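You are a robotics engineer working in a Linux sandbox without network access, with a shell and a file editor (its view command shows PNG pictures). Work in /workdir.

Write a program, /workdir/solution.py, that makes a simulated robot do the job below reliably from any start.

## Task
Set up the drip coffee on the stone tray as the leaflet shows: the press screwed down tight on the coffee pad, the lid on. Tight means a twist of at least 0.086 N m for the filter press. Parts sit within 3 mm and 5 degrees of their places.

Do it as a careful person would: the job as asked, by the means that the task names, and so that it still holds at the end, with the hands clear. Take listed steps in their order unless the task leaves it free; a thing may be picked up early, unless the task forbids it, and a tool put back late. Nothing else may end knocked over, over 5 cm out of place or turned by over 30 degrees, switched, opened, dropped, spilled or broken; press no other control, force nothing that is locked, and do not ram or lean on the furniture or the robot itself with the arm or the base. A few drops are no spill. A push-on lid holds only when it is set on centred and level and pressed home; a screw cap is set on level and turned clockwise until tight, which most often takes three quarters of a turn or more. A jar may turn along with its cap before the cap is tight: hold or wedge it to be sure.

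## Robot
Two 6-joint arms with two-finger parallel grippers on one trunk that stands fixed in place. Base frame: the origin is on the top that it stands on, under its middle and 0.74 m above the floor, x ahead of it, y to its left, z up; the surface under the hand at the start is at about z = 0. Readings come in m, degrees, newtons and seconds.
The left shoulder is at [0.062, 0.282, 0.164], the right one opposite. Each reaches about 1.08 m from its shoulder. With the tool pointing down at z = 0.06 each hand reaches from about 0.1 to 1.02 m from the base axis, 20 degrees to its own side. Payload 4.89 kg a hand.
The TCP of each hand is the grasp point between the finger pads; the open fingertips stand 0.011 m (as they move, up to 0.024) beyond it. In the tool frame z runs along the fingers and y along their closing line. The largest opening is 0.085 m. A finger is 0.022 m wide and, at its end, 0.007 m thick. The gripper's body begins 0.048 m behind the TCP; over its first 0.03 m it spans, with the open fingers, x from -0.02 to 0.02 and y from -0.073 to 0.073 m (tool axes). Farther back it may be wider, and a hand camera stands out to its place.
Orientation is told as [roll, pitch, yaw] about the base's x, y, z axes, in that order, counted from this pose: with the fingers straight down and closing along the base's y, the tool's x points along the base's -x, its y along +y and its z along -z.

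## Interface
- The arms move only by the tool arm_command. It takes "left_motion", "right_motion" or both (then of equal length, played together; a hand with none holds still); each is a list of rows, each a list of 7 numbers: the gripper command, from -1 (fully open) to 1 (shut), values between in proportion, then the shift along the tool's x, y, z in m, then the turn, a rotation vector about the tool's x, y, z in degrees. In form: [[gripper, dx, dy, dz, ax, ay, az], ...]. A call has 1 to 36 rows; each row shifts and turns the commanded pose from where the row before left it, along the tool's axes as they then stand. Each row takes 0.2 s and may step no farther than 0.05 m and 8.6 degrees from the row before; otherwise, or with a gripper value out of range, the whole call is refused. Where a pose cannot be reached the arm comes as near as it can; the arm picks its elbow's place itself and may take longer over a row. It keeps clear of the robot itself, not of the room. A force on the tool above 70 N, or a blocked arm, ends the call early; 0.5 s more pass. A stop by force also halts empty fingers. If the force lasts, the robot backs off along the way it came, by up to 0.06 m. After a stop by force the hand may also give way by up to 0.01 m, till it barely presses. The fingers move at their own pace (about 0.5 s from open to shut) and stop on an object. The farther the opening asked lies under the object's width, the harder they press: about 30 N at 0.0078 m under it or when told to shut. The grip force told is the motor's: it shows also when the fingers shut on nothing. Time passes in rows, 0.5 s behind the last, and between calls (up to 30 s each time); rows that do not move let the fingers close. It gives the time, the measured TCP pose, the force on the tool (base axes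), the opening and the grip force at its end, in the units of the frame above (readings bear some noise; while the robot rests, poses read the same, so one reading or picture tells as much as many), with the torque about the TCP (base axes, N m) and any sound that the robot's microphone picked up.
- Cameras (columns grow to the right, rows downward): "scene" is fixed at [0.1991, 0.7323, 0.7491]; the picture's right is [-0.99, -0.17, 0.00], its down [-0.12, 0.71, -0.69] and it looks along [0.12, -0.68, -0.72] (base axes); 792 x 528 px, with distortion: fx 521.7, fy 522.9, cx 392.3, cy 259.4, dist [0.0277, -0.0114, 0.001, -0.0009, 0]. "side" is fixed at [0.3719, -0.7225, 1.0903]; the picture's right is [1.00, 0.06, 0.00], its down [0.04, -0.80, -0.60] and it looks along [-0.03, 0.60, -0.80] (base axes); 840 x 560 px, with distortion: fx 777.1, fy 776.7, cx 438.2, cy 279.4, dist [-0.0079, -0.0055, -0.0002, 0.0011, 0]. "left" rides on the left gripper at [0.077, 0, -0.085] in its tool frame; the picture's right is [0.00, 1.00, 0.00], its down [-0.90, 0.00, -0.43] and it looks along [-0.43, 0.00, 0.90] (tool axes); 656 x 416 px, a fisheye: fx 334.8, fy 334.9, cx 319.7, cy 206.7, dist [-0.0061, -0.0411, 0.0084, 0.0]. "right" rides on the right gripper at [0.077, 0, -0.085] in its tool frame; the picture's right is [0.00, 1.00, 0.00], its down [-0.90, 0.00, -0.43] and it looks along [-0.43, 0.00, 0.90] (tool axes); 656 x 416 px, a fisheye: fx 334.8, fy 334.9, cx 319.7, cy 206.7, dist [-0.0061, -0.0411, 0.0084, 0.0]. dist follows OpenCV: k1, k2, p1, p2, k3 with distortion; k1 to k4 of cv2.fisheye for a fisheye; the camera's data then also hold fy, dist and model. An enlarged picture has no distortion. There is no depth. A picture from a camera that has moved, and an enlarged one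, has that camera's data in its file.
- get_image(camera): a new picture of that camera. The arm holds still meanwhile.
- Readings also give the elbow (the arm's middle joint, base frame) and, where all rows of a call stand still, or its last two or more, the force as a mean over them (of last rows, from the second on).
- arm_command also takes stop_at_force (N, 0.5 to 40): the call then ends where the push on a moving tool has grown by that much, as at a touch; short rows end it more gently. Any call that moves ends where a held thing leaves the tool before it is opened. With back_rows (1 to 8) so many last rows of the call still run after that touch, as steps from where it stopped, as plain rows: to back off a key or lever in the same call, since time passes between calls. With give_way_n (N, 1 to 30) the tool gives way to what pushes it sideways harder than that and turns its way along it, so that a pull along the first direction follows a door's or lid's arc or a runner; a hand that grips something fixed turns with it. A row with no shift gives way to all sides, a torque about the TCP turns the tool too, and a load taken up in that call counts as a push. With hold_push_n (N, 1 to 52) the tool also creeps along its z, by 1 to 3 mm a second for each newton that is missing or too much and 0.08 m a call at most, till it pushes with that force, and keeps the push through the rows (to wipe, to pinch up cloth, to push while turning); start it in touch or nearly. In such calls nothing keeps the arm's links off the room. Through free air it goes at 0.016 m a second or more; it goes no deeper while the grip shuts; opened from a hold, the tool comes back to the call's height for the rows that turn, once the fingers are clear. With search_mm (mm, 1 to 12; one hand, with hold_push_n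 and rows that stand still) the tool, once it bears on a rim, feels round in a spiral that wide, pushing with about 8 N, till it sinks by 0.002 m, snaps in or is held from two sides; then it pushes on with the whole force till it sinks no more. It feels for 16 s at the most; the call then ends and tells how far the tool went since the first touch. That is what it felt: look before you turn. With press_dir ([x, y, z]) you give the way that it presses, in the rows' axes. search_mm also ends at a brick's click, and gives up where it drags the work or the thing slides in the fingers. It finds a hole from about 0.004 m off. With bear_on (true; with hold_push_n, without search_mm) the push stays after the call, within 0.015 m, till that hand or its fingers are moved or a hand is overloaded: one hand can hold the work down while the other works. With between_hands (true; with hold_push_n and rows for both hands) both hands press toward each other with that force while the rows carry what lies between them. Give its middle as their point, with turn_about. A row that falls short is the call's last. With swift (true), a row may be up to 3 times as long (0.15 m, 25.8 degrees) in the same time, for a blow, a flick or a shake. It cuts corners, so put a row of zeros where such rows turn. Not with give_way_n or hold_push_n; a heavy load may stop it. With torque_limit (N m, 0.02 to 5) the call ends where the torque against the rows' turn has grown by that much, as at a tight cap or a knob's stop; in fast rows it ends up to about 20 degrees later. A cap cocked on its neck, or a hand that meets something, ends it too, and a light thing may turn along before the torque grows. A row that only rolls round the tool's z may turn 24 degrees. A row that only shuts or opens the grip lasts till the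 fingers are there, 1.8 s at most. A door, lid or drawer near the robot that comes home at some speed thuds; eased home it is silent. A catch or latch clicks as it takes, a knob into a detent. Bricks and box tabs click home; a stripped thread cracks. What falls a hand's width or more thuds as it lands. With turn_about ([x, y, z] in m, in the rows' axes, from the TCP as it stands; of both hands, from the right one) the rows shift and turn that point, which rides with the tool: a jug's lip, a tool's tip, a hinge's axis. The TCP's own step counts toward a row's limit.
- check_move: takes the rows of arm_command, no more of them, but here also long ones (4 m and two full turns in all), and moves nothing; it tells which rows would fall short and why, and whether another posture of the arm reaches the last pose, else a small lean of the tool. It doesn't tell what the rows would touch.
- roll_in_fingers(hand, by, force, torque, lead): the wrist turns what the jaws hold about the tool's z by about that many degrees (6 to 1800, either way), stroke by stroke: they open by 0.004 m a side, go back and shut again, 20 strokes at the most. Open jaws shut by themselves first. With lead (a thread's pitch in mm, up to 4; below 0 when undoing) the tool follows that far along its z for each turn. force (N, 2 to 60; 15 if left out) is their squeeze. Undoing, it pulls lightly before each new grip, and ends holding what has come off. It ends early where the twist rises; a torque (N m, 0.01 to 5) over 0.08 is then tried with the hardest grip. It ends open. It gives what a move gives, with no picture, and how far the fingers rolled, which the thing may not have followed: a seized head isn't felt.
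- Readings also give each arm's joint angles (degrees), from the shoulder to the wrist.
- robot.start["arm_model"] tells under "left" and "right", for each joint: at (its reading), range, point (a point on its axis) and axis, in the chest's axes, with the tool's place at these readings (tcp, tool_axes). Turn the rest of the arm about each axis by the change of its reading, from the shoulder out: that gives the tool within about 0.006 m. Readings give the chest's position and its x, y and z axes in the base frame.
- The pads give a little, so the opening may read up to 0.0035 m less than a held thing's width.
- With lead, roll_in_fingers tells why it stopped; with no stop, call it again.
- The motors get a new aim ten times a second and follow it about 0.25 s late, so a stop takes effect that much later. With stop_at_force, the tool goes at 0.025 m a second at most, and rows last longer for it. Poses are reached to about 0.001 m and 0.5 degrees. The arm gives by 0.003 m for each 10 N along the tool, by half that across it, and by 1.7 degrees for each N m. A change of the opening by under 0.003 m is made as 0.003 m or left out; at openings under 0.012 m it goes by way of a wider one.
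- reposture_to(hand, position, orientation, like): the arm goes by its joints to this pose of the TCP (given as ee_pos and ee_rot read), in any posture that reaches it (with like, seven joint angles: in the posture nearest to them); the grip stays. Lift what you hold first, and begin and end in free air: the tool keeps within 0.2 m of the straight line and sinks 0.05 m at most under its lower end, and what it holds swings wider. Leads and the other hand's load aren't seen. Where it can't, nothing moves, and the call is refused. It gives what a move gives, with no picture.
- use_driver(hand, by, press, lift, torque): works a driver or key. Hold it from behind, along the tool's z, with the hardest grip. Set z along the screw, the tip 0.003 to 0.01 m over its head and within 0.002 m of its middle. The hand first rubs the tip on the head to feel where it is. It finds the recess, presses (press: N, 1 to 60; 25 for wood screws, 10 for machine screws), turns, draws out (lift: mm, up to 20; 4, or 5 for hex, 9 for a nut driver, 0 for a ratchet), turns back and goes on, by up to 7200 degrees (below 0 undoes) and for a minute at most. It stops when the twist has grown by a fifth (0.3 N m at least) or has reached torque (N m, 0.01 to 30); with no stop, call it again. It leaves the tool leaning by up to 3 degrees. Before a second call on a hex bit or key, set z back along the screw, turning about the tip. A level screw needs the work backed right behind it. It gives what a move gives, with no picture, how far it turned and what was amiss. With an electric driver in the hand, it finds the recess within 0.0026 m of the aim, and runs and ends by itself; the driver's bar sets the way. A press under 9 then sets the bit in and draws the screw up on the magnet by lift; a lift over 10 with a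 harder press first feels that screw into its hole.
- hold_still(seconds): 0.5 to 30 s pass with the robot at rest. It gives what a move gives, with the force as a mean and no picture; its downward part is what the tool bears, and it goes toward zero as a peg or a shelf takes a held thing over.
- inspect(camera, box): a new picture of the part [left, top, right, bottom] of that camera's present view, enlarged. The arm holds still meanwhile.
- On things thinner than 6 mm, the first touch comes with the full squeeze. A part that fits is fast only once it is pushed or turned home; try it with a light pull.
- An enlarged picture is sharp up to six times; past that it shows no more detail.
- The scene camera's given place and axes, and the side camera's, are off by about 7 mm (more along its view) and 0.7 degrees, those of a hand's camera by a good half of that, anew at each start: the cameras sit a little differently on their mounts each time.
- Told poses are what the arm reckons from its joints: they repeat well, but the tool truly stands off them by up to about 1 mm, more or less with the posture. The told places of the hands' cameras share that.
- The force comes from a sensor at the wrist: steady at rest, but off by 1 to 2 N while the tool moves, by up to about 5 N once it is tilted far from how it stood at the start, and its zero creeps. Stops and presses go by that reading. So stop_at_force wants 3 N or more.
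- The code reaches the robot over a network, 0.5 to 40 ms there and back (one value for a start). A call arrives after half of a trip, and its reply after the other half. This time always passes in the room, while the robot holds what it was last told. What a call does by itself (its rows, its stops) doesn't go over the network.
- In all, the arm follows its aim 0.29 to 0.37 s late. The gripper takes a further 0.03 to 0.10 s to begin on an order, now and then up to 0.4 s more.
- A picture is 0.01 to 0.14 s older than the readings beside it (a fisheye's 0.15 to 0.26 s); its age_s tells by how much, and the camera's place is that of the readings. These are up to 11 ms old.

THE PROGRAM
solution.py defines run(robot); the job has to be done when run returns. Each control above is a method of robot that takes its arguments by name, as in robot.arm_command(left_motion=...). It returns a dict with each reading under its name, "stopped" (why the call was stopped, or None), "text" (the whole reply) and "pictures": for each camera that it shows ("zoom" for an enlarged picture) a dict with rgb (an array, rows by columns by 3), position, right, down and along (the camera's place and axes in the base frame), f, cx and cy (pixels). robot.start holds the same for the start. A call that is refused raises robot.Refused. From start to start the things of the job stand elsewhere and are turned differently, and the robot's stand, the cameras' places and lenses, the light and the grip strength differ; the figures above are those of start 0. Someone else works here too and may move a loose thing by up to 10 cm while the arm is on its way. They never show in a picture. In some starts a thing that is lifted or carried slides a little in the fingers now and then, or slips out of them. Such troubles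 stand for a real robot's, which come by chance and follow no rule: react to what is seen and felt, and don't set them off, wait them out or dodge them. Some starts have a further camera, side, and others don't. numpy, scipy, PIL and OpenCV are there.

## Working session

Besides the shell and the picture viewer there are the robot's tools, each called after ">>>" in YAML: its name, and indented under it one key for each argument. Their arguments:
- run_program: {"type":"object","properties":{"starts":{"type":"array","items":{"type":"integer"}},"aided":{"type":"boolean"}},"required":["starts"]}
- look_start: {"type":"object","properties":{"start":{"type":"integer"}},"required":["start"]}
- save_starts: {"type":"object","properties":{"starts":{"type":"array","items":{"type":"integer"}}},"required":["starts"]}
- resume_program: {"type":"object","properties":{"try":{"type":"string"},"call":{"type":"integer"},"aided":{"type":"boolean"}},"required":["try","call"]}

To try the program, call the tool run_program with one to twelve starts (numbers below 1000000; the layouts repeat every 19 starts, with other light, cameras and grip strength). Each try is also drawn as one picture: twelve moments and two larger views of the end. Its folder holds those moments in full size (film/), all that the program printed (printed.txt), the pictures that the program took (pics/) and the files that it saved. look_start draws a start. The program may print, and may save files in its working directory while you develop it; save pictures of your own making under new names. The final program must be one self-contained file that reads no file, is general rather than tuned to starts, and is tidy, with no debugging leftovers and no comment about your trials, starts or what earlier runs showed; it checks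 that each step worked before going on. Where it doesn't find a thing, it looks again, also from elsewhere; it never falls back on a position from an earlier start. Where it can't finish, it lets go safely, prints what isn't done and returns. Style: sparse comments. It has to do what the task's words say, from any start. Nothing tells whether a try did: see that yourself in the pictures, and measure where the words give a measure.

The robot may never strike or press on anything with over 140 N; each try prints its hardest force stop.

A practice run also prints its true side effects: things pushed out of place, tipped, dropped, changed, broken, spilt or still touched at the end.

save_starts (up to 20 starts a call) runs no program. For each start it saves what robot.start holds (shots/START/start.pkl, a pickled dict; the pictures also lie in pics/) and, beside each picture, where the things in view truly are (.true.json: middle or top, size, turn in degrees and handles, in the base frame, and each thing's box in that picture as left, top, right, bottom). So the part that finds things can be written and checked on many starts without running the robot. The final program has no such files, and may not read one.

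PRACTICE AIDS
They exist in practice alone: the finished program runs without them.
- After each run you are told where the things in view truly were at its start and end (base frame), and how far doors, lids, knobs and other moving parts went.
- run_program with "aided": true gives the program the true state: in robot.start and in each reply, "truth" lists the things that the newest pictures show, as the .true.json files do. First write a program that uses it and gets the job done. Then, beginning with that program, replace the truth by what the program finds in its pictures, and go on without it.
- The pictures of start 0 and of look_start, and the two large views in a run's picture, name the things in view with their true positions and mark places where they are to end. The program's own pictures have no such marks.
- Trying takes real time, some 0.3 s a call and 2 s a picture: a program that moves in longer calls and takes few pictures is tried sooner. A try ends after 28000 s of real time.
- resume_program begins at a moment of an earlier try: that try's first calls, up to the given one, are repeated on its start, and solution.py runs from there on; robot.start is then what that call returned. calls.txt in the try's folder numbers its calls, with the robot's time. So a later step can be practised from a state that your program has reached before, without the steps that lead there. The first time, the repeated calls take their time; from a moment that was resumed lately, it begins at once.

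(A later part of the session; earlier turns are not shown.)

>>> run_program:
  starts: [36,39,45,47]
  aided: true

```text
start 36: the program ran to its end; ended at 410 s after 269 calls; force stops 0; side effects: none; picture: runs/018_start36/film.png
truly, at the start (base frame, m): stone tray middle [0.328, 0.123, 0.01], turned -89.0 degrees; warming bowl middle [0.332, 0.363, 0.025], turned 87.0 degrees; coffee glass middle [0.153, 0.183, 0.043], turned -157.0 degrees; filter plate middle [0.246, 0.542, 0.009], turned 46.0 degrees; filter chamber middle [0.356, -0.132, 0.029], turned 146.0 degrees; coffee pad middle [0.173, 0.345, 0.007], turned -156.0 degrees; filter lid middle [0.246, -0.11, 0.019], turned -90.0 degrees; filter press middle [0.472, 0.153, 0.023], turned -28.0 degrees; leaflet middle [0.637, 0.185, 0.133], turned -94.0 degrees
truly, at the end (base frame, m): stone tray middle [0.328, 0.123, 0.01], turned -89.0 degrees; warming bowl middle [0.332, 0.363, 0.025], turned 87.0 degrees; coffee glass middle [0.213, -0.287, 0.029], turned 143.0 degrees; filter plate middle [0.246, 0.542, 0.009], turned 46.0 degrees; filter chamber middle [0.474, -0.011, 0.029], turned 59.0 degrees; coffee pad middle [0.173, 0.345, 0.007], turned -156.0 degrees; filter lid middle [0.5, -0.176, 0.019], turned -126.0 degrees; filter press middle [0.354, -0.06, 0.013], turned 82.0 degrees
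lid no tip spot
{'name': 'coffee glass', 'centre': [0.213, -0.287, 0.029], 'size': [0.063, 0.063, 0.085], 'yaw': 143.0, 'tilt': 86, 'foot_top_z': [-0.015, 0.072]}
{'name': 'filter chamber', 'centre': [0.473, -0.012, 0.029], 'size': [0.08, 0.06, 0.058], 'yaw': 58.0, 'tilt': 0, 'foot_top_z': [0.0, 0.058]}
the part slipped out of the left hand; not done: bowl, glass, plate, chamber, pad, press, lid

start 39: the program ran to its end; ended at 482 s after 317 calls; force stops 0; side effects: ph lid is still touched; picture: runs/018_start39/film.png
truly, at the start (base frame, m): stone tray middle [0.285, 0.03, 0.01], turned -90.0 degrees; warming bowl middle [0.332, 0.284, 0.025], turned 47.0 degrees; coffee glass middle [0.328, -0.161, 0.043], turned -36.0 degrees; filter plate middle [0.056, 0.171, 0.009], turned 104.0 degrees; filter chamber middle [0.232, -0.304, 0.029], turned -9.0 degrees; coffee pad middle [0.172, 0.186, 0.007], turned 52.0 degrees; filter lid middle [0.14, 0.029, 0.019], turned -135.0 degrees; filter press middle [0.405, 0.013, 0.023], turned 90.0 degrees; leaflet middle [0.589, 0.066, 0.133], turned -88.0 degrees
truly, at the end (base frame, m): stone tray middle [0.285, 0.03, 0.01], turned -90.0 degrees; warming bowl middle [0.332, 0.284, 0.025], turned 47.0 degrees; coffee glass middle [0.221, -0.159, 0.029], turned -35.0 degrees; filter plate middle [0.056, 0.171, 0.009], turned 104.0 degrees; filter chamber middle [0.403, 0.499, 0.029], turned -84.0 degrees; coffee pad middle [0.172, 0.186, 0.007], turned 52.0 degrees; filter lid middle [-0.038, 0.208, 0.585], turned 175.0 degrees; filter press middle [0.242, 0.395, 0.013], turned 56.0 degrees
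lid no tip spot
{'name': 'coffee glass', 'centre': [0.221, -0.159, 0.029], 'size': [0.063, 0.063, 0.085], 'yaw': -35.0, 'tilt': 86, 'foot_top_z': [-0.018, 0.076]}
{'name': 'filter chamber', 'centre': [0.403, 0.499, 0.029], 'size': [0.08, 0.06, 0.058], 'yaw': -84.0, 'tilt': 0, 'foot_top_z': [0.0, 0.058]}
{'name': 'filter press', 'centre': [0.242, 0.395, 0.013], 'size': [0.052, 0.049, 0.045], 'yaw': 56.0, 'tilt': 117, 'foot_top_z': [-0.019, 0.045]}
{'name': 'filter lid', 'centre': [-0.036, 0.208, 0.584], 'size': [0.062, 0.062, 0.037], 'yaw': 175.0, 'tilt': 0, 'foot_top_z': [0.566, 0.603]}
the drip coffee is set up

start 45: the program ran to its end; ended at 407 s after 295 calls; force stops 0; side effects: ph lid is still touched; picture: runs/018_start45/film.png
truly, at the start (base frame, m): stone tray middle [0.263, 0.246, 0.01], turned 164.0 degrees; warming bowl middle [0.446, 0.411, 0.025], turned 180.0 degrees; coffee glass middle [0.214, -0.099, 0.043], turned 104.0 degrees; filter plate middle [0.246, 0.554, 0.009], turned -138.0 degrees; filter chamber middle [0.343, -0.145, 0.029], turned -143.0 degrees; coffee pad middle [0.289, 0.43, 0.007], turned 177.0 degrees; filter lid middle [0.526, -0.076, 0.019], turned 50.0 degrees; filter press middle [0.254, 0.081, 0.023], turned 155.0 degrees; leaflet middle [0.627, 0.271, 0.133], turned -91.0 degrees
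truly, at the end (base frame, m): stone tray middle [0.263, 0.246, 0.01], turned 164.0 degrees; warming bowl middle [0.446, 0.411, 0.025], turned 180.0 degrees; coffee glass middle [0.27, -0.151, 0.043], turned 105.0 degrees; filter plate middle [0.246, 0.554, 0.009], turned -138.0 degrees; filter chamber middle [0.292, 0.105, 0.029], turned 75.0 degrees; coffee pad middle [0.289, 0.43, 0.007], turned 177.0 degrees; filter lid middle [-0.037, 0.207, 0.584], turned 13.0 degrees; filter press middle [0.252, 0.079, 0.023], turned 154.0 degrees
glass the fingers met something on their way to the glass
press no hand can get at the press
lid no tip spot
{'name': 'coffee glass', 'centre': [0.27, -0.151, 0.043], 'size': [0.063, 0.063, 0.085], 'yaw': 105.0, 'tilt': 0, 'foot_top_z': [0.0, 0.085]}
{'name': 'filter chamber', 'centre': [0.292, 0.105, 0.029], 'size': [0.08, 0.06, 0.058], 'yaw': 75.0, 'tilt': 89, 'foot_top_z': [-0.018, 0.077]}
{'name': 'filter press', 'centre': [0.252, 0.079, 0.023], 'size': [0.052, 0.049, 0.045], 'yaw': 154.0, 'tilt': 0, 'foot_top_z': [0.0, 0.045]}
{'name': 'filter lid', 'centre': [0.227, 0.125, 0.123], 'size': [0.062, 0.062, 0.037], 'yaw': 33.0, 'tilt': 12, 'foot_top_z': [0.098, 0.148]}
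the drip coffee is set up

start 47: the program ran to its end; ended at 509 s after 325 calls; force stops 0; side effects: ph lid is still touched; picture: runs/018_start47/film.png
truly, at the start (base frame, m): stone tray middle [0.27, 0.117, 0.01], turned 163.0 degrees; warming bowl middle [0.305, 0.306, 0.025], turned 168.0 degrees; coffee glass middle [0.242, -0.176, 0.043], turned 53.0 degrees; filter plate middle [0.261, 0.436, 0.009], turned -167.0 degrees; filter chamber middle [0.095, -0.046, 0.029], turned 83.0 degrees; coffee pad middle [0.154, 0.272, 0.007], turned -71.0 degrees; filter lid middle [0.226, -0.033, 0.019], turned 89.0 degrees; filter press middle [0.087, -0.181, 0.023], turned -163.0 degrees; leaflet middle [0.536, 0.178, 0.133], turned -88.0 degrees
truly, at the end (base frame, m): stone tray middle [0.27, 0.117, 0.01], turned 163.0 degrees; warming bowl middle [0.305, 0.306, 0.025], turned 168.0 degrees; coffee glass middle [0.15, -0.273, 0.029], turned 83.0 degrees; filter plate middle [0.261, 0.436, 0.009], turned -167.0 degrees; filter chamber middle [0.498, -0.108, 0.029], turned 63.0 degrees; coffee pad middle [0.154, 0.272, 0.007], turned -71.0 degrees; filter lid middle [-0.039, 0.207, 0.585], turned 69.0 degrees; filter press middle [0.238, -0.181, 0.018], turned 109.0 degrees
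lid no tip spot
{'name': 'coffee glass', 'centre': [0.15, -0.273, 0.029], 'size': [0.063, 0.063, 0.085], 'yaw': 83.0, 'tilt': 86, 'foot_top_z': [-0.014, 0.072]}
{'name': 'filter chamber', 'centre': [0.498, -0.108, 0.029], 'size': [0.08, 0.06, 0.058], 'yaw': 63.0, 'tilt': 0, 'foot_top_z': [0.0, 0.058]}
{'name': 'filter press', 'centre': [0.238, -0.181, 0.018], 'size': [0.052, 0.049, 0.045], 'yaw': 109.0, 'tilt': 107, 'foot_top_z': [-0.02, 0.055]}
{'name': 'filter lid', 'centre': [-0.039, 0.207, 0.585], 'size': [0.062, 0.062, 0.037], 'yaw': 69.0, 'tilt': 0, 'foot_top_z': [0.566, 0.603]}
the drip coffee is set up
```

```bash
cd /workdir; ls; ls dev; wc -l dev/p*.py; cat dev/build.sh; ls runs | tail -30
```

```text
dev
mont.py
pics
runs
shots
solution.py
start0
tools_show.py
v
aided_common.py
build.sh
collect_main.py
data.py
debug.py
kin.py
lg.sh
lib0.py
mkresume.py
offline.py
p0_parts.py
p1_geom.py
p2_rig.py
p3_vision.py
p4_job.py
refit.py
show.py
sub.py
tip.py
tipshots.py
   56 dev/p0_parts.py
  182 dev/p1_geom.py
  287 dev/p2_rig.py
  347 dev/p3_vision.py
  530 dev/p4_job.py
 1402 total
#!/bin/sh
# build.sh [dev]
cd /workdir/dev
python3 - "$@" <<'P'
import sys
parts=[open(f).read().strip('\n') for f in ('p1_geom.py','p0_parts.py','p3_vision.py','p2_rig.py','p4_job.py')]
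s='\n\n\n'.join(parts)+'\n'
for extra in sys.argv[1:]: s+=open(extra+'.py').read()
open('../solution.py','w').write(s); compile(s,'s','exec'); print(len(s.split('\n')),'lines')
P
010_start18
011_start3
012_start18
013_start100
013_start111
014_start19
015_start18
015_start3
016_start20
016_start21
016_start23
016_start24
016_start26
016_start28
017_start22
017_start25
017_start27
017_start29
017_start30
017_start31
017_start32
017_start33
017_start34
017_start35
017_start36
017_start37
018_start36
018_start39
018_start45
018_start47
```

```bash
cd /workdir; cat dev/p1_geom.py dev/p0_parts.py
```

```text
"""Sets up the drip coffee: bowl, glass, plate, chamber, pad, press (screwed tight), lid."""
from collections import Counter
from contextlib import suppress
from dataclasses import dataclass
from itertools import chain, count, islice, product

import cv2
import numpy as np
from scipy.optimize import least_squares
from scipy.ndimage import map_coordinates
from scipy.spatial.transform import Rotation

MM = 0.001


# ---------------------------------------------------------------- frames

def frame(rotation=None, position=(0, 0, 0)):
    out = np.eye(4)
    if rotation is not None:
        out[:3, :3] = rotation
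    out[:3, 3] = position
    return out


def shift(x=0, y=0, z=0):
    return frame(position=(x, y, z))


def turn(x=0, y=0, z=0):
    return frame(Rotation.from_rotvec([x, y, z], degrees=True).as_matrix())


def apply(pose, points):
    return np.asarray(points) @ pose[:3, :3].T + pose[:3, 3]


def inverse(pose):
    return frame(pose[:3, :3].T, -pose[:3, :3].T @ pose[:3, 3])


def step_between(a, b):
    """Shift and rotation vector (degrees) from pose a to pose b, in a's axes."""
    d = inverse(a) @ b
    return np.r_[d[:3, 3], Rotation.from_matrix(d[:3, :3]).as_rotvec(degrees=True)]


def stepped(pose, step):
    return pose @ shift(*step[:3]) @ turn(*step[3:])


def blend(a, b, t):
    return stepped(a, step_between(a, b) * t)


def upright(x, y, z=0.0, yaw=0.0):
    return shift(x, y, z) @ turn(z=yaw)


def raised(pose, height):
    return shift(z=max(0, height - pose[2, 3])) @ pose


def yaw_of(pose):
    return np.degrees(np.arctan2(pose[1, 0], pose[0, 0]))


def tilt_of(pose):
    return np.degrees(np.arccos(np.clip(pose[2, 2], -1, 1)))


def apart(a, b):
    return float(np.hypot(*(a[:2, 3] - b[:2, 3])))


def wrap(angle, period=360):
    return (angle + period / 2) % period - period / 2


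# ---------------------------------------------------------------- the robot's build

SIDE = {'left': 1, 'right': -1}
OTHER = {'left': 'right', 'right': 'left'}
DOWN = frame(np.diag([-1.0, 1.0, -1.0]))
SHOULDER = np.array([0.06, 0.42, 0.164])
UPPER_ARM, FOREARM, ASIDE, WRIST, TOOL = 0.425, 0.392, 0.1335, 0.1, 0.242
JOINT_LOW = np.array([-120, -85, 12, -60, 10, -170.0])
JOINT_HIGH = np.array([150, 105, 160, 265, 165, 170.0])
PARKED = np.array([80, -22, 62, 40, 90, 0.0])
DRAWN_IN = np.array([[0, -15, 85, 70, 90, 0.0], [40, -25, 85, 60, 90, 0.0]])
OPEN = 0.085
CAMERA_AT = np.array([0.077, 0, -0.085])
CAMERA_SLANT = 25.5
BASES = np.array([[0.06, y, z, 0.078] for y in (0.42, -0.42) for z in (0.05, 0.164)])
MAST = np.array([[0, 0, 0.02, 0.048], *([x, 0, 0.097, 0.027] for x in np.arange(-0.115, 0.05, 0.02)),
                 *([-0.244 * z, 0, 0.11 + z, 0.027] for z in np.arange(0, 0.9, 0.03)), [-0.19, 0, 1.02, 0.1]])


def fingertip(opening):
    """How far the fingertips stand beyond the TCP."""
    return float(np.interp(opening, [0, 0.02, 0.04, 0.055, 0.07, 0.085],
                           [0.024, 0.0243, 0.0225, 0.0201, 0.0163, 0.011]))


def joints_for(hand, pose):
    """Joint angles of the elbow-up posture, or None. The right arm mirrors the left."""
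    mirror = np.array([1, SIDE[hand], 1.0])
    x, z = pose[:3, 0] * mirror, pose[:3, 2] * mirror
    wrist = pose[:3, 3] * mirror - TOOL * z - SHOULDER
    radius = np.hypot(wrist[0], wrist[1])
    if radius <= ASIDE:
        return None
    heading = np.arctan2(wrist[1], wrist[0]) + np.arcsin(ASIDE / radius)
    ahead = np.array([np.cos(heading), np.sin(heading), 0])
    inward = np.array([ahead[1], -ahead[0], 0])
    axis = np.cross(inward, z)
    axis /= np.linalg.norm(axis) + 1e-12
    end = wrist - WRIST * axis
    out, up = end @ ahead, end[2]
    bend = (out ** 2 + up ** 2 - UPPER_ARM ** 2 - FOREARM ** 2) / (2 * UPPER_ARM * FOREARM)
    if abs(bend) >= 1:
        return None
    elbow = np.arccos(bend)
    lean = np.arctan2(out, up) - np.arctan2(FOREARM * np.sin(elbow), UPPER_ARM + FOREARM * bend)
    return np.degrees([-heading, lean, elbow, lean + elbow + np.arctan2(axis[2], axis @ ahead),
                       np.arccos(np.clip(z @ inward, -1, 1)),
                       np.arctan2(np.cross(axis, x) @ z, -axis @ x)])


def posture(hand, joints):
    """The tool's pose, and balls (x, y, z, radius) that cover the arm's links."""
    mirror = np.array([1, SIDE[hand], 1.0])
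    base, lean, elbow, pitch, swing, roll = np.radians(joints)
    ahead = np.array([np.cos(base), -np.sin(base), 0])
    inward, up = np.array([ahead[1], -ahead[0], 0]), np.array([0, 0, 1.0])
    upper = UPPER_ARM * (np.sin(lean) * ahead + np.cos(lean) * up)
    fore = FOREARM * (np.sin(lean + elbow) * ahead + np.cos(lean + elbow) * up)
    axis = np.cos(pitch - lean - elbow) * ahead + np.sin(pitch - lean - elbow) * up
    z = np.cos(swing) * inward + np.sin(swing) * np.cross(axis, inward)
    x = -np.cos(roll) * axis + np.sin(roll) * np.cross(z, axis)
    end = SHOULDER + upper + fore
    wrist = end + ASIDE * inward + WRIST * axis
    balls = [[*(SHOULDER + 0.138 * inward + t * upper), 0.06 if 0 < t < 1 else 0.072] for t in np.linspace(0, 1, 7)]
    balls += [[*(SHOULDER + upper + t * fore), 0.066 - 0.016 * t] for t in np.linspace(0, 1, 7)]
    balls += [[*(end + t * inward), 0.048] for t in (-0.02, 0.07)]
    balls += [[*(wrist + t * axis), 0.048] for t in (-0.12, -0.06, 0)]
    balls += [[*(wrist - 0.02 * z), 0.048]]
    x, z = x * mirror, z * mirror
    pose = frame(np.stack([x, np.cross(z, x), z], 1), wrist * mirror + TOOL * z)
    return pose, np.array(balls) * [*mirror, 1]


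def hand_balls(opening):
    """Balls that cover the hand, in the tool's frame. The first eight are the fingers."""
    tip, half = fingertip(opening), opening / 2
    balls = [[x, s * (half + 0.007), tip - back, 0.009]
             for s in (1, -1) for x in (0.005, -0.005) for back in (0.007, 0.022)]
    for s in (1, -1):
        balls += [[0, s * (0.018 + 0.9 * half), tip - 0.047, 0.02], [0, s * 0.055, -0.072, 0.023]]
    balls += [[0, 0, -0.08, 0.033], [0, 0, -0.125, 0.042], [0, 0, -0.18, 0.042],
              [0.082, 0, -0.101, 0.023], [0.05, 0, -0.115, 0.012], [-0.043, 0, -0.103, 0.026]]
    return np.array(balls)


def looking_at(point, yaw, pitch, distance, slant=CAMERA_SLANT):
    """A tool pose whose camera sees the point from that distance, slant degrees off the tool's axis."""
    sight = turn(y=-slant)[:3, 2]
    return shift(*point) @ turn(z=yaw) @ DOWN @ turn(y=pitch) @ shift(*-(CAMERA_AT + distance * sight))


def moved_balls(pose, balls):
    return np.c_[apply(pose, balls[:, :3]), balls[:, 3]]


def arm_balls(hand, pose, opening):
    return np.r_[moved_balls(pose, hand_balls(opening)), posture(hand, joints_for(hand, pose))[1]]


def ball_gap(a, b):
    return float((np.linalg.norm(a[:, None, :3] - b[:, :3], axis=2) - a[:, 3:] - b[:, 3]).min())


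# ---------------------------------------------------------------- the parts, in millimetres

class Circle:
    """A round edge. It may be known to be brighter inside (1) or outside (-1), or to show only on the near side."""

    def __init__(self, radius, height, bright=0, near=90):
        self.radius, self.height, self.bright = radius * MM, height * MM, bright
        self.rise = np.sin(np.radians(near))


@dataclass(eq=False)
class Part:
    name: str
    seat: float  # height of its foot in the finished stack
    radius: float
    height: float
    rims: list  # the round edges that show from afar
    details: list  # those that show only from close by
    patch: tuple  # radius and height at which its colour is read
    tint: tuple  # brightness, redness and blueness there, against the table's
    pinch: tuple = (0, 0)  # the fingertips' distance from the axis, and their height
    jaws: tuple = (0, 0, 0, 0)  # opening: coming, asked for, holding, letting go
    roll: float = 0
    dark: tuple = ()  # corners of the black pieces that show how it is turned

    def __post_init__(self):
        for field in ('seat', 'radius', 'height', 'patch', 'pinch', 'jaws', 'dark'):
            setattr(self, field, np.multiply(getattr(self, field), MM))
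        self.rims = [Circle(*circle) for circle in self.rims]
        self.circles = self.rims + [Circle(*circle) for circle in self.details]


KNOBS = [[(end * x, radius * np.cos(angle), 38 + radius * np.sin(angle))
          for x, radius in ((30, 4), (38.5, 6.5), (40, 5)) for angle in np.arange(0, 6.2, np.pi / 6)]
         for end in (1, -1)]
WING = [list(product((11.3, -11.3), (3.2, -3.2), (34.5, 44.6)))]
HOLE_RINGS, HOLE_COUNT, DISC_TOP = np.array([10, 14.48, 18.98, 22.98]) * MM, 82, 2.95 * MM

TRAY = Part('tray', 0, 38, 20, [(37.8, 20), (33, 20)], [], (50, 14), (-0.7, -0.09, 0.21))
BOWL = Part('bowl', 14, 52, 50, [(51.85, 49.8, 1)], [(50, 51, -1), (50.4, 35.6, 0, -9)],
            (30, 50), (0.16, -0.08, 0.16), (46.8, 34), (25, 0, 4, 20), roll=9)
GLASS = Part('glass', 25, 32, 85, [(31.45, 83.6), (28.4, 83.55), (24.3, 21.65, 1)], [(25.9, 0.8, -1, -6)],
             (12, 22), (0.25, -0.05, 0), (0, 59.5), (82, 53, 62, 80))
PLATE = Part('plate', 103, 43, 18, [(42.9, 17.75), (41.3, 17.75), (26.35, 8.8), (24.9, 7.25)], [(42.9, 8.9, 0, -4)],
             (33, 9), (0.1, -0.1, 0.22), (41, 11), (20, 0, 4, 9))
CHAMBER = Part('chamber', 105, 30, 58, [(29.8, 57.55), (28.1, 57.5)], [(28.5, 7.3, 0, -4)],
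               (20, 58), (-0.6, -0.09, 0.15), (0, 34), (80, 50, 59, 76), dark=KNOBS)
PAD = Part('pad', 115, 25.5, 14, [(25.35, 13.5), (7.9, 14.1), (5.4, 11.6)], [(25.35, 0.9, 0, -4)],
           (17, 14), (-0.52, 0.22, -0.08), (0, 7.2), (72, 47, 50.7, 62))
PRESS = Part('press', 132, 25.5, 45, [(25.15, 2.85)], [],
             (2, 40), (-0.9, -0.06, 0.13), (0, 33.5), (30, 0, 6.8, 20), dark=WING)
LID = Part('lid', 157, 31, 37, [(30.8, 8.2), (26.3, 9.5), (17.4, 22.5), (8.9, 35.2)], [],
           (3, 35), (-0.7, -0.09, 0.2), (0, 26), (40, 0, 17.5, 34))
STACK = [TRAY, BOWL, GLASS, PLATE, CHAMBER, PAD, PRESS, LID]
TRAY_SIZE = np.array([0.19, 0.136, 0.014])
LEAFLET_SIZE = np.array([0.193, 0.42, 0.265])
```

```bash
cd /workdir; cat dev/p3_vision.py
```

```text
# ---------------------------------------------------------------- pictures

def camera_frame(shot):
    axes = np.stack([shot['right'], shot['down'], shot['along']], 1)
    return frame(Rotation.from_matrix(axes).as_matrix(), shot['position'])


def bend(lens, angle):
    """Distance from the picture's centre, in focal lengths, of a ray at this angle."""
    if 'dist' not in lens:
        return np.tan(np.minimum(angle, 1.5))
    angle = np.minimum(angle, 1.3)
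    return angle * np.polyval([*lens['dist'][::-1], 1], angle ** 2)


def to_pixels(lens, points):
    radius = np.maximum(np.hypot(points[..., 0], points[..., 1]), 1e-9)
    scale = bend(lens, np.arctan2(radius, points[..., 2])) / radius
    return points[..., :2] * scale[..., None] * [lens['f'], lens.get('fy', lens['f'])] + [lens['cx'], lens['cy']]


def to_rays(lens, pixels):
    flat = (pixels - [lens['cx'], lens['cy']]) / [lens['f'], lens.get('fy', lens['f'])]
    radius = np.maximum(np.linalg.norm(flat, axis=1), 1e-9)
    angles = np.linspace(0, 1.3, 2000)
    angle = np.interp(radius, bend(lens, angles), angles)
    return np.c_[flat * (np.sin(angle) / radius)[:, None], np.cos(angle)]


def edge_points(image, blur):
    """Sub-pixel edge points, and their normals, which point to the brighter side."""
    smooth = cv2.GaussianBlur(np.sqrt(image + 8), (0, 0), blur)
    gx, gy = cv2.Scharr(smooth, -1, 1, 0) / 32, cv2.Scharr(smooth, -1, 0, 1) / 32
    xx, xy, yy = (gx * gx).sum(2), (gx * gy).sum(2), (gy * gy).sum(2)
    strength = np.sqrt((xx + yy + np.hypot(xx - yy, 2 * xy)) / 2)
    angle = np.arctan2(*(cv2.GaussianBlur(v, (0, 0), 1.2) for v in (2 * xy, xx - yy))) / 2
    nx, ny = np.cos(angle), np.sin(angle)
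    rows, columns = np.indices(strength.shape, dtype=np.float32)
    behind, before, after, beyond = (cv2.remap(strength, columns + s * nx, rows + s * ny, cv2.INTER_CUBIC,
                                               borderMode=cv2.BORDER_REPLICATE) for s in (-2.2, -1, 1, 2.2))
    foot = np.minimum(behind, beyond)
    sharp = strength - 1.7 * foot > 2.5 * np.percentile(strength, 35) + 0.008
    ridge = sharp & (strength > before) & (strength >= after)
    offset = (after - before)[ridge] / (2 * (2 * strength - before - after)[ridge])
    normals = np.c_[nx[ridge], ny[ridge]].astype(float)
    rise = np.where((gx.sum(2) * nx + gy.sum(2) * ny)[ridge] > 0, 1, -1)
    return np.c_[columns[ridge], rows[ridge]] + offset[:, None] * normals, normals * rise[:, None]


class View:
    """A hand camera's picture, with its edges as rays in the camera's frame."""

    def __init__(self, shot, tool, mount, seat):
        self.lens, self.tool, self.mount, self.seat = shot, tool, mount, seat
        self.image = shot['rgb'].astype(np.float32)
        pixels, normals = edge_points(self.image, 0.7 if 'dist' in shot else 1.1)
        self.rays = to_rays(shot, pixels)
        across = np.cross(self.rays, to_rays(shot, pixels + normals[:, ::-1] * [0.5, -0.5]))
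        self.across = across / (np.linalg.norm(across, axis=1, keepdims=True) + 1e-15)

    @property
    def camera(self):
        return self.tool @ self.mount @ self.seat

    def pixels(self, points):
        return to_pixels(self.lens, apply(inverse(self.camera), points))

    def sample(self, spots):
        """The colour at each pixel; NaN outside the picture."""
        where = [spots[..., 1].ravel(), spots[..., 0].ravel()]
        channels = [map_coordinates(self.image[..., c], where, order=1, cval=np.nan) for c in range(3)]
        return np.stack(channels, -1).reshape(*spots.shape[:-1], 3)

    def on_level(self, pose, height, which=slice(None)):
        """Edges cast on a level of the pose's frame: points, and the normals of their planes of sight."""
        camera = inverse(pose) @ self.camera
        rays = self.rays[which] @ camera[:3, :3].T
        reach = (height - camera[2, 3]) / np.minimum(rays[:, 2], -0.05)
        return camera[:2, 3] + rays[:, :2] * reach[:, None], self.across[which] @ camera[:3, :3].T


# ---------------------------------------------------------------- round things

SECTORS = 72
GRAIN = 0.3 * MM


def misfit(view, pose, circle, which):
    """The edges' distances from the circle, across the line of sight."""
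    points, normals = view.on_level(pose, circle.height, which)
    return (np.hypot(*points.T) - circle.radius) * np.hypot(*normals.T[:2])


def edges_along(view, pose, circle, reach, parallel, among=None):
    """The edges within reach that run along the circle, nearest first, and their sectors."""
    among = np.arange(len(view.rays)) if among is None else among
    points, normals = view.on_level(pose, circle.height, among)
    radius, scale = np.hypot(*points.T) + 1e-9, np.hypot(*normals.T[:2]) + 1e-9
    distance = np.abs(radius - circle.radius) * scale
    outward = (points * normals[:, :2]).sum(1) / (radius * scale)
    good = np.flatnonzero((distance < reach) & (np.abs(outward) > parallel) & (outward * circle.bright <= 0)
                          & (np.sign(outward) * normals[:, 2] < circle.rise))
    good = good[np.argsort(distance[good])]
    return among[good], np.arctan2(*points[good].T) / (2 * np.pi) * SECTORS // 1


def nearest_edges(view, pose, circle, reach, among):
    edges, sectors = edges_along(view, pose, circle, reach, 0.97, among)
    return edges[np.unique(sectors, return_index=True)[1]]


def centres(views, pose, circles, span, cell):
    """Likely places in the pose's plane, best first: each edge votes for the circles' centre."""
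    bins = np.arange(-span - cell / 2, span + cell, cell)
    votes = np.zeros((len(bins) - 1,) * 2, np.float32)
    for view, circle in product(views, circles):
        points, normals = view.on_level(pose, circle.height)
        spokes = circle.radius * normals[:, :2] / (np.hypot(*normals.T[:2])[:, None] + 1e-9)
        for way in (circle.bright,) if circle.bright else (1, -1):
            votes += np.histogram2d(*(points + way * spokes)[-way * normals[:, 2] < circle.rise].T, [bins, bins])[0]
    votes = cv2.GaussianBlur(votes, (0, 0), 1) - cv2.GaussianBlur(votes, (0, 0), 3)
    peaks = np.argwhere((votes == cv2.dilate(votes, np.ones((5, 5)))) & (votes > 0))
    for peak in peaks[np.argsort(-votes[tuple(peaks.T)])]:
        yield pose @ shift(*(bins[peak] + cell / 2))


class Fit:
    """Lays a part's circles on a view's edges. Its state is the pose's change, in units of the slack."""

    def __init__(self, view, circles, pose, slack):
        self.view, self.circles = view, circles
        self.rim = shift(z=circles[0].height)
        self.pose, self.slack = pose, np.array([*slack, 0], float)
        self.near = [edges_along(view, pose, circle, 0.01, 0.7)[0] for circle in self.circles]

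    def at(self, state):
        return stepped(self.pose @ self.rim, np.r_[state, 0] * self.slack) @ inverse(self.rim)

    def linear(self, state, chosen):
        """The chosen edges' distances from their circles, and how these change with the state."""
        poses = [self.at(state + step) for step in np.r_[np.zeros((1, 5)), 0.01 * np.eye(5)]]
        errors = np.array([np.concatenate([misfit(self.view, pose, circle, which)
                                           for circle, which in zip(self.circles, chosen)]) for pose in poses])
        return errors[0], (errors[1:] - errors[0]).T * 100

    def matches(self, state, reach):
        pose = self.at(state)
        return [nearest_edges(self.view, pose, circle, reach, near) for circle, near in zip(self.circles, self.near)]

    def settle(self, state, reaches):
        """The best state near the given one, and the share of each circle that the edges bear out."""
        for reach in reaches:
            error, slope = (part / reach for part in self.linear(state, self.matches(state, reach)))
            weighted = 4 * slope.T / (1 + 6 * error ** 2)
            state = state - np.linalg.solve(weighted @ slope + np.eye(5), weighted @ error + state)
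        return state, np.array([len(edges) / SECTORS for edges in self.matches(state, reaches[-1])])

    def leads(self, trials=3000, keep=3):
        """Promising states: each trial passes the circles through five edges drawn at random."""
        chosen = [edges_along(self.view, self.pose, circle, 0.006, 0.95, near)[0][::2]
                  for circle, near in zip(self.circles, self.near)]
        error, slope = (part.astype(np.float32) / GRAIN for part in self.linear(np.zeros(5), chosen))
        if len(error) < 20:
            return []
        drawn = np.random.default_rng(0).integers(len(error), size=(trials, 5))
        rows = slope[drawn]
        states = -np.linalg.solve(rows.mT @ rows + 0.1 * np.eye(5), rows.mT @ error[drawn][..., None])[..., 0]
        for width, count in ((2, 60), (2, 60), (1.5, 40), (1, 30), (1, 30), (0.7, 30)):
            weights = np.maximum(0, 1 - ((error + states.astype(np.float32) @ slope.T) / (1.5 * width)) ** 2) ** 2
            best = np.argsort((states ** 2).sum(1) - weights.sum(1))[:count]
            weighted = weights[best, None] * slope.T
            states = -np.linalg.solve(weighted @ slope + np.eye(5), weighted @ error[:, None])[..., 0]
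        distinct = [state for i, state in enumerate(states)
                    if all(np.abs((state - other) @ slope.T).mean() > 1 for other in states[:i])]
        return distinct[:keep]


def dark_dots(view, pose, span):
    """The middles of the small holes that show on the level of the press's disc, as points in the base frame."""
    steps = np.arange(-span, span, 0.15 * MM)
    points = apply(pose, np.stack([*np.meshgrid(steps, steps), np.full((len(steps),) * 2, DISC_TOP)], -1))
    light = cv2.GaussianBlur(np.log(np.nan_to_num(view.sample(view.pixels(points)).mean(-1)) + 20), (0, 0), 3)
    xx, yy, xy = (cv2.Sobel(light, -1, dx, dy) / 4 for dx, dy in ((2, 0), (0, 2), (1, 1)))
    hollow, oblong = (xx + yy) / 2, np.hypot((xx - yy) / 2, xy)
    return points[(hollow == cv2.dilate(hollow, np.ones((9, 9)))) & (hollow > 0.004) & (oblong < 0.35 * hollow)]


def on_holes(view, dots, pose):
    """The press's pose, refined so that its rings of holes pass through the dots, and the share that do."""
    def errors(step):
        into = inverse(stepped(pose, [*step[:3] * MM, *step[3:], 0]) @ shift(z=DISC_TOP))
        eye, points = apply(into, view.camera[:3, 3]), apply(into, dots)
        radii = np.hypot(*(eye + (points - eye) * eye[2] / (eye[2] - points[:, 2:])).T[:2])
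        return np.r_[(radii - HOLE_RINGS[np.abs(radii[:, None] - HOLE_RINGS).argmin(1)]) / MM, step / 100]

    step = np.zeros(5)
    for scale in (0.6, 0.1):
        step = least_squares(errors, step, loss='cauchy', f_scale=scale, max_nfev=8).x
    return stepped(pose, [*step[:3] * MM, *step[3:], 0]), (np.abs(errors(step)[:-5]) < 0.2).sum() / HOLE_COUNT


def locate(view, part, guess, span, lift, tilt):
    """The part's pose in a close picture, and the share of its features that the picture bears out.

    It may stand span to the side of the guess, and be lifted and tilted by about the amounts given."""
    best, most = (guess, 0), 0
    dots = dark_dots(view, guess, part.radius + span) if part is PRESS else None
    levels = [guess @ shift(z=-sunk) for sunk in np.arange(0, 3 * lift, 0.007)]
    for start in chain(levels, *(islice(centres([view], level, part.circles, span, MM), 2) for level in levels)):
        fit = Fit(view, part.circles, start, [0.006, 0.006, lift, tilt, tilt])
        for lead in [np.zeros(5), *fit.leads()]:
            state, shares = fit.settle(lead, GRAIN * np.array([3, 2, 1.5, 1, 1]))
            pose, share = on_holes(view, dots, fit.at(state)) if part is PRESS else (fit.at(state), shares.mean())
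            mark = share - ((step_between(guess, pose)[2:5] / [lift, tilt, tilt]) ** 2).sum() / 100
            if mark > most:
                best, most = (pose, share), mark
    return best


def levelled(part, pose):
    """Takes a tilt of a few degrees for noise."""
    if tilt_of(pose) > 3:
        return pose
    height = part.circles[0].height
    return upright(*(apply(pose, [0, 0, height]) - [0, 0, height]), yaw_of(pose))


def ring(radius, height, count=16):
    angles = np.arange(count) * 2 * np.pi / count
    return np.c_[radius * np.cos(angles), radius * np.sin(angles), np.full(count, height)]


def outline(part, margin=0.0):
    radius = part.radius + margin
    return np.r_[ring(radius, 0), ring(radius, part.height)]


def contrast_round(view, part, pose, corners):
    """Along the outline of a convex piece of the part: how much darker it is inside than outside."""
    hull = cv2.convexHull(view.pixels(apply(pose, corners)).astype(np.float32))[:, 0]
    hull = np.r_[hull, hull[:1]]
    run = np.r_[0, np.cumsum(np.linalg.norm(np.diff(hull, axis=0), axis=1))]
    spots = np.stack([np.interp(np.linspace(0, run[-1], 49)[1:], run, hull[:, i]) for i in range(2)], 1)
    outward = (np.roll(spots, -1, 0) - np.roll(spots, 1, 0))[:, ::-1] * [0.3, -0.3]
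    outside, inside = (np.log(view.sample(spots + side * outward).mean(-1) + 15) for side in (1, -1))
    contrast = np.clip(np.nan_to_num(outside - inside) / 0.6, -1, 1)
    if part is CHAMBER:
        mouth = view.pixels(apply(pose, ring(part.radius + MM, part.height))).astype(np.float32)
        contrast[[cv2.pointPolygonTest(mouth, tuple(spot), False) > 0 for spot in spots]] = 0
    return contrast


def turned_to_match(view, part, pose):
    """The pose, turned about its axis so that the part's black pieces lie where the view shows them; or None."""
    def score(yaw):
        return np.mean([contrast_round(view, part, pose @ turn(z=yaw), piece) for piece in part.dark])

    best = max(range(-90, 90, 3), key=score)
    yaws = best + np.arange(-6, 6.1, 0.5)
    scores = np.array([score(yaw) for yaw in yaws])
    weights = np.maximum(scores - 0.7 * scores.max(), 0)
    return pose @ turn(z=yaws @ weights / weights.sum()) if scores.max() > 0.1 else None


def squared_up(views, tray):
    """The tray's pose, turned about its ring so that its sides lie on edges in the views; or None."""
    yaws = np.arange(-90, 90, 0.5)
    votes = np.zeros(len(yaws))
    for view in views:
        points, normals = view.on_level(tray, TRAY_SIZE[2])
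        near = np.linalg.norm(points, axis=1) < np.hypot(*TRAY_SIZE[:2]) / 2
        points, normals = points[near], normals[near, :2] / np.hypot(*normals[near].T[:2])[:, None]
        for i, yaw in enumerate(yaws):
            axes = turn(z=yaw)[:2, :2]
            inset = (np.abs(points @ axes) - TRAY_SIZE[:2] / 2) / 0.002
            votes[i] += (np.exp(-inset ** 2) * (np.abs(normals @ axes) > 0.99)).sum()
    return tray @ turn(z=yaws[np.argmax(votes)]) if votes.max() > 4 * np.median(votes) + 20 else None


def mount_from(sightings):
    """Where the camera really sits, from views of the tray's ring; also the ring's place and the misfit."""
    seen = [apply(inverse(view.tool @ view.mount) @ pose, [0, 0, TRAY.height]) for view, pose in sightings]

    def misses(state):
        mount = stepped(np.eye(4), state[:6])
        places = [apply(view.tool @ mount, point) for (view, _), point in zip(sightings, seen)]
        return (np.array(places) - [*state[6:], TRAY.height]) / MM

    def errors(state):
        return np.r_[(misses(state) * [1, 1, 0.5]).ravel(), state[:3] * 30, state[3:6] * 0.3]

    state = least_squares(errors, [0] * 6 + list(sightings[0][1][:2, 3]), x_scale='jac').x
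    return stepped(np.eye(4), state[:6]), state[6:], np.abs(misses(state)).max() * MM


# ---------------------------------------------------------------- the table from above

def tints(view, points):
    """Brightness, redness and blueness at the points, as logarithms, against the table's."""
    table = np.array(list(product(np.arange(0.1, 0.45, 0.02), np.arange(-0.4, 0.5, 0.02), [0])))
    ratio = np.log((view.sample(view.pixels(points)) + 5) / (np.nanmedian(view.sample(view.pixels(table)), 0) + 5))
    return ratio @ np.array([[0, 1, 0], [1, -1, 0], [0, -1, 1]]).T


def find_leaflet(views):
    """The pose of the middle of the leaflet's foot, with x pointing under it, or None."""
    depth, width, height = LEAFLET_SIZE
    slope = np.array([depth, 0, height]) / np.hypot(depth, height)
    along, up = np.linspace(-0.45, 0.45, 8) * width, np.linspace(0.02, 0.12, 4)

    def border(inset):
        foot = [inset * (slope if inset > 0 else np.array([1, 0, 0])) + [0, y, 0] for y in along]
        return foot + [s * slope + [0, side * (width / 2 - inset), 0] for s in up for side in (1, -1)]

    best, spans = np.array([0.55, 0, 0]), np.array([0.25, 0.5, 20])
    for counts, inset in (((26, 34, 7), 0.025), ((9, 9, 9), 0.01), ((9, 9, 9), 0.004)):
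        trials = best + np.array(list(product(*(np.linspace(-1, 1, n) for n in counts)))) * spans
        poses = np.array([upright(x, y, 0, yaw) for x, y, yaw in trials])
        points = np.einsum('nij,skj->nski', poses[:, :3, :3], [border(inset), border(-inset)])
        seen = np.array([tints(view, points + poses[:, None, None, :3, 3]) for view in views])
        paper = np.where(seen[..., 0] > -0.5, np.clip(seen[..., 2] / 0.1, 0, 1), np.nan)
        score = np.nan_to_num(paper[:, :, 0] - paper[:, :, 1]).mean(2).sum(0)
        best, spans = trials[np.argmax(score)], 2.5 * spans / np.array(counts)
    return upright(best[0], best[1], 0, best[2]) if score.max() > 0.3 else None


def find_parts(views, parts, is_free):
    """Where the parts stand on the table, as far as the views tell."""
    sightings = []
    for part in parts:
        spots = filter(is_free, centres(views, upright(0.3, 0.05), part.rims, 0.65, 2 * MM))
        for spot in islice(spots, 10):
            marks = []
            for view in views:
                fit = Fit(view, part.rims, spot, [2 * MM, 2 * MM, 0, 0, 0])
                state, shares = fit.settle(np.zeros(5), MM * np.array([5, 3, 2, 1.4, 0.9]))
                pose = fit.at(state)
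                tint = np.median(tints(view, apply(pose, ring(*part.patch))), 0)
                odd = np.nan_to_num(np.linalg.norm((tint - part.tint) / [0.7, 0.1, 0.12]), nan=9)
                marks.append((shares.mean() + shares.max()) / 2 / (1 + odd ** 2 / 3))
            sightings.append((np.mean(sorted(marks)[-2:]), part, spot))
    found = {}
    for mark, part, spot in sorted(sightings, key=lambda sighting: -sighting[0]):
        if mark > 0.2 and part not in found and all(
                apart(spot, at) > part.radius + other.radius - 0.005 for other, at in found.items()):
            found[part] = spot
    return found
```

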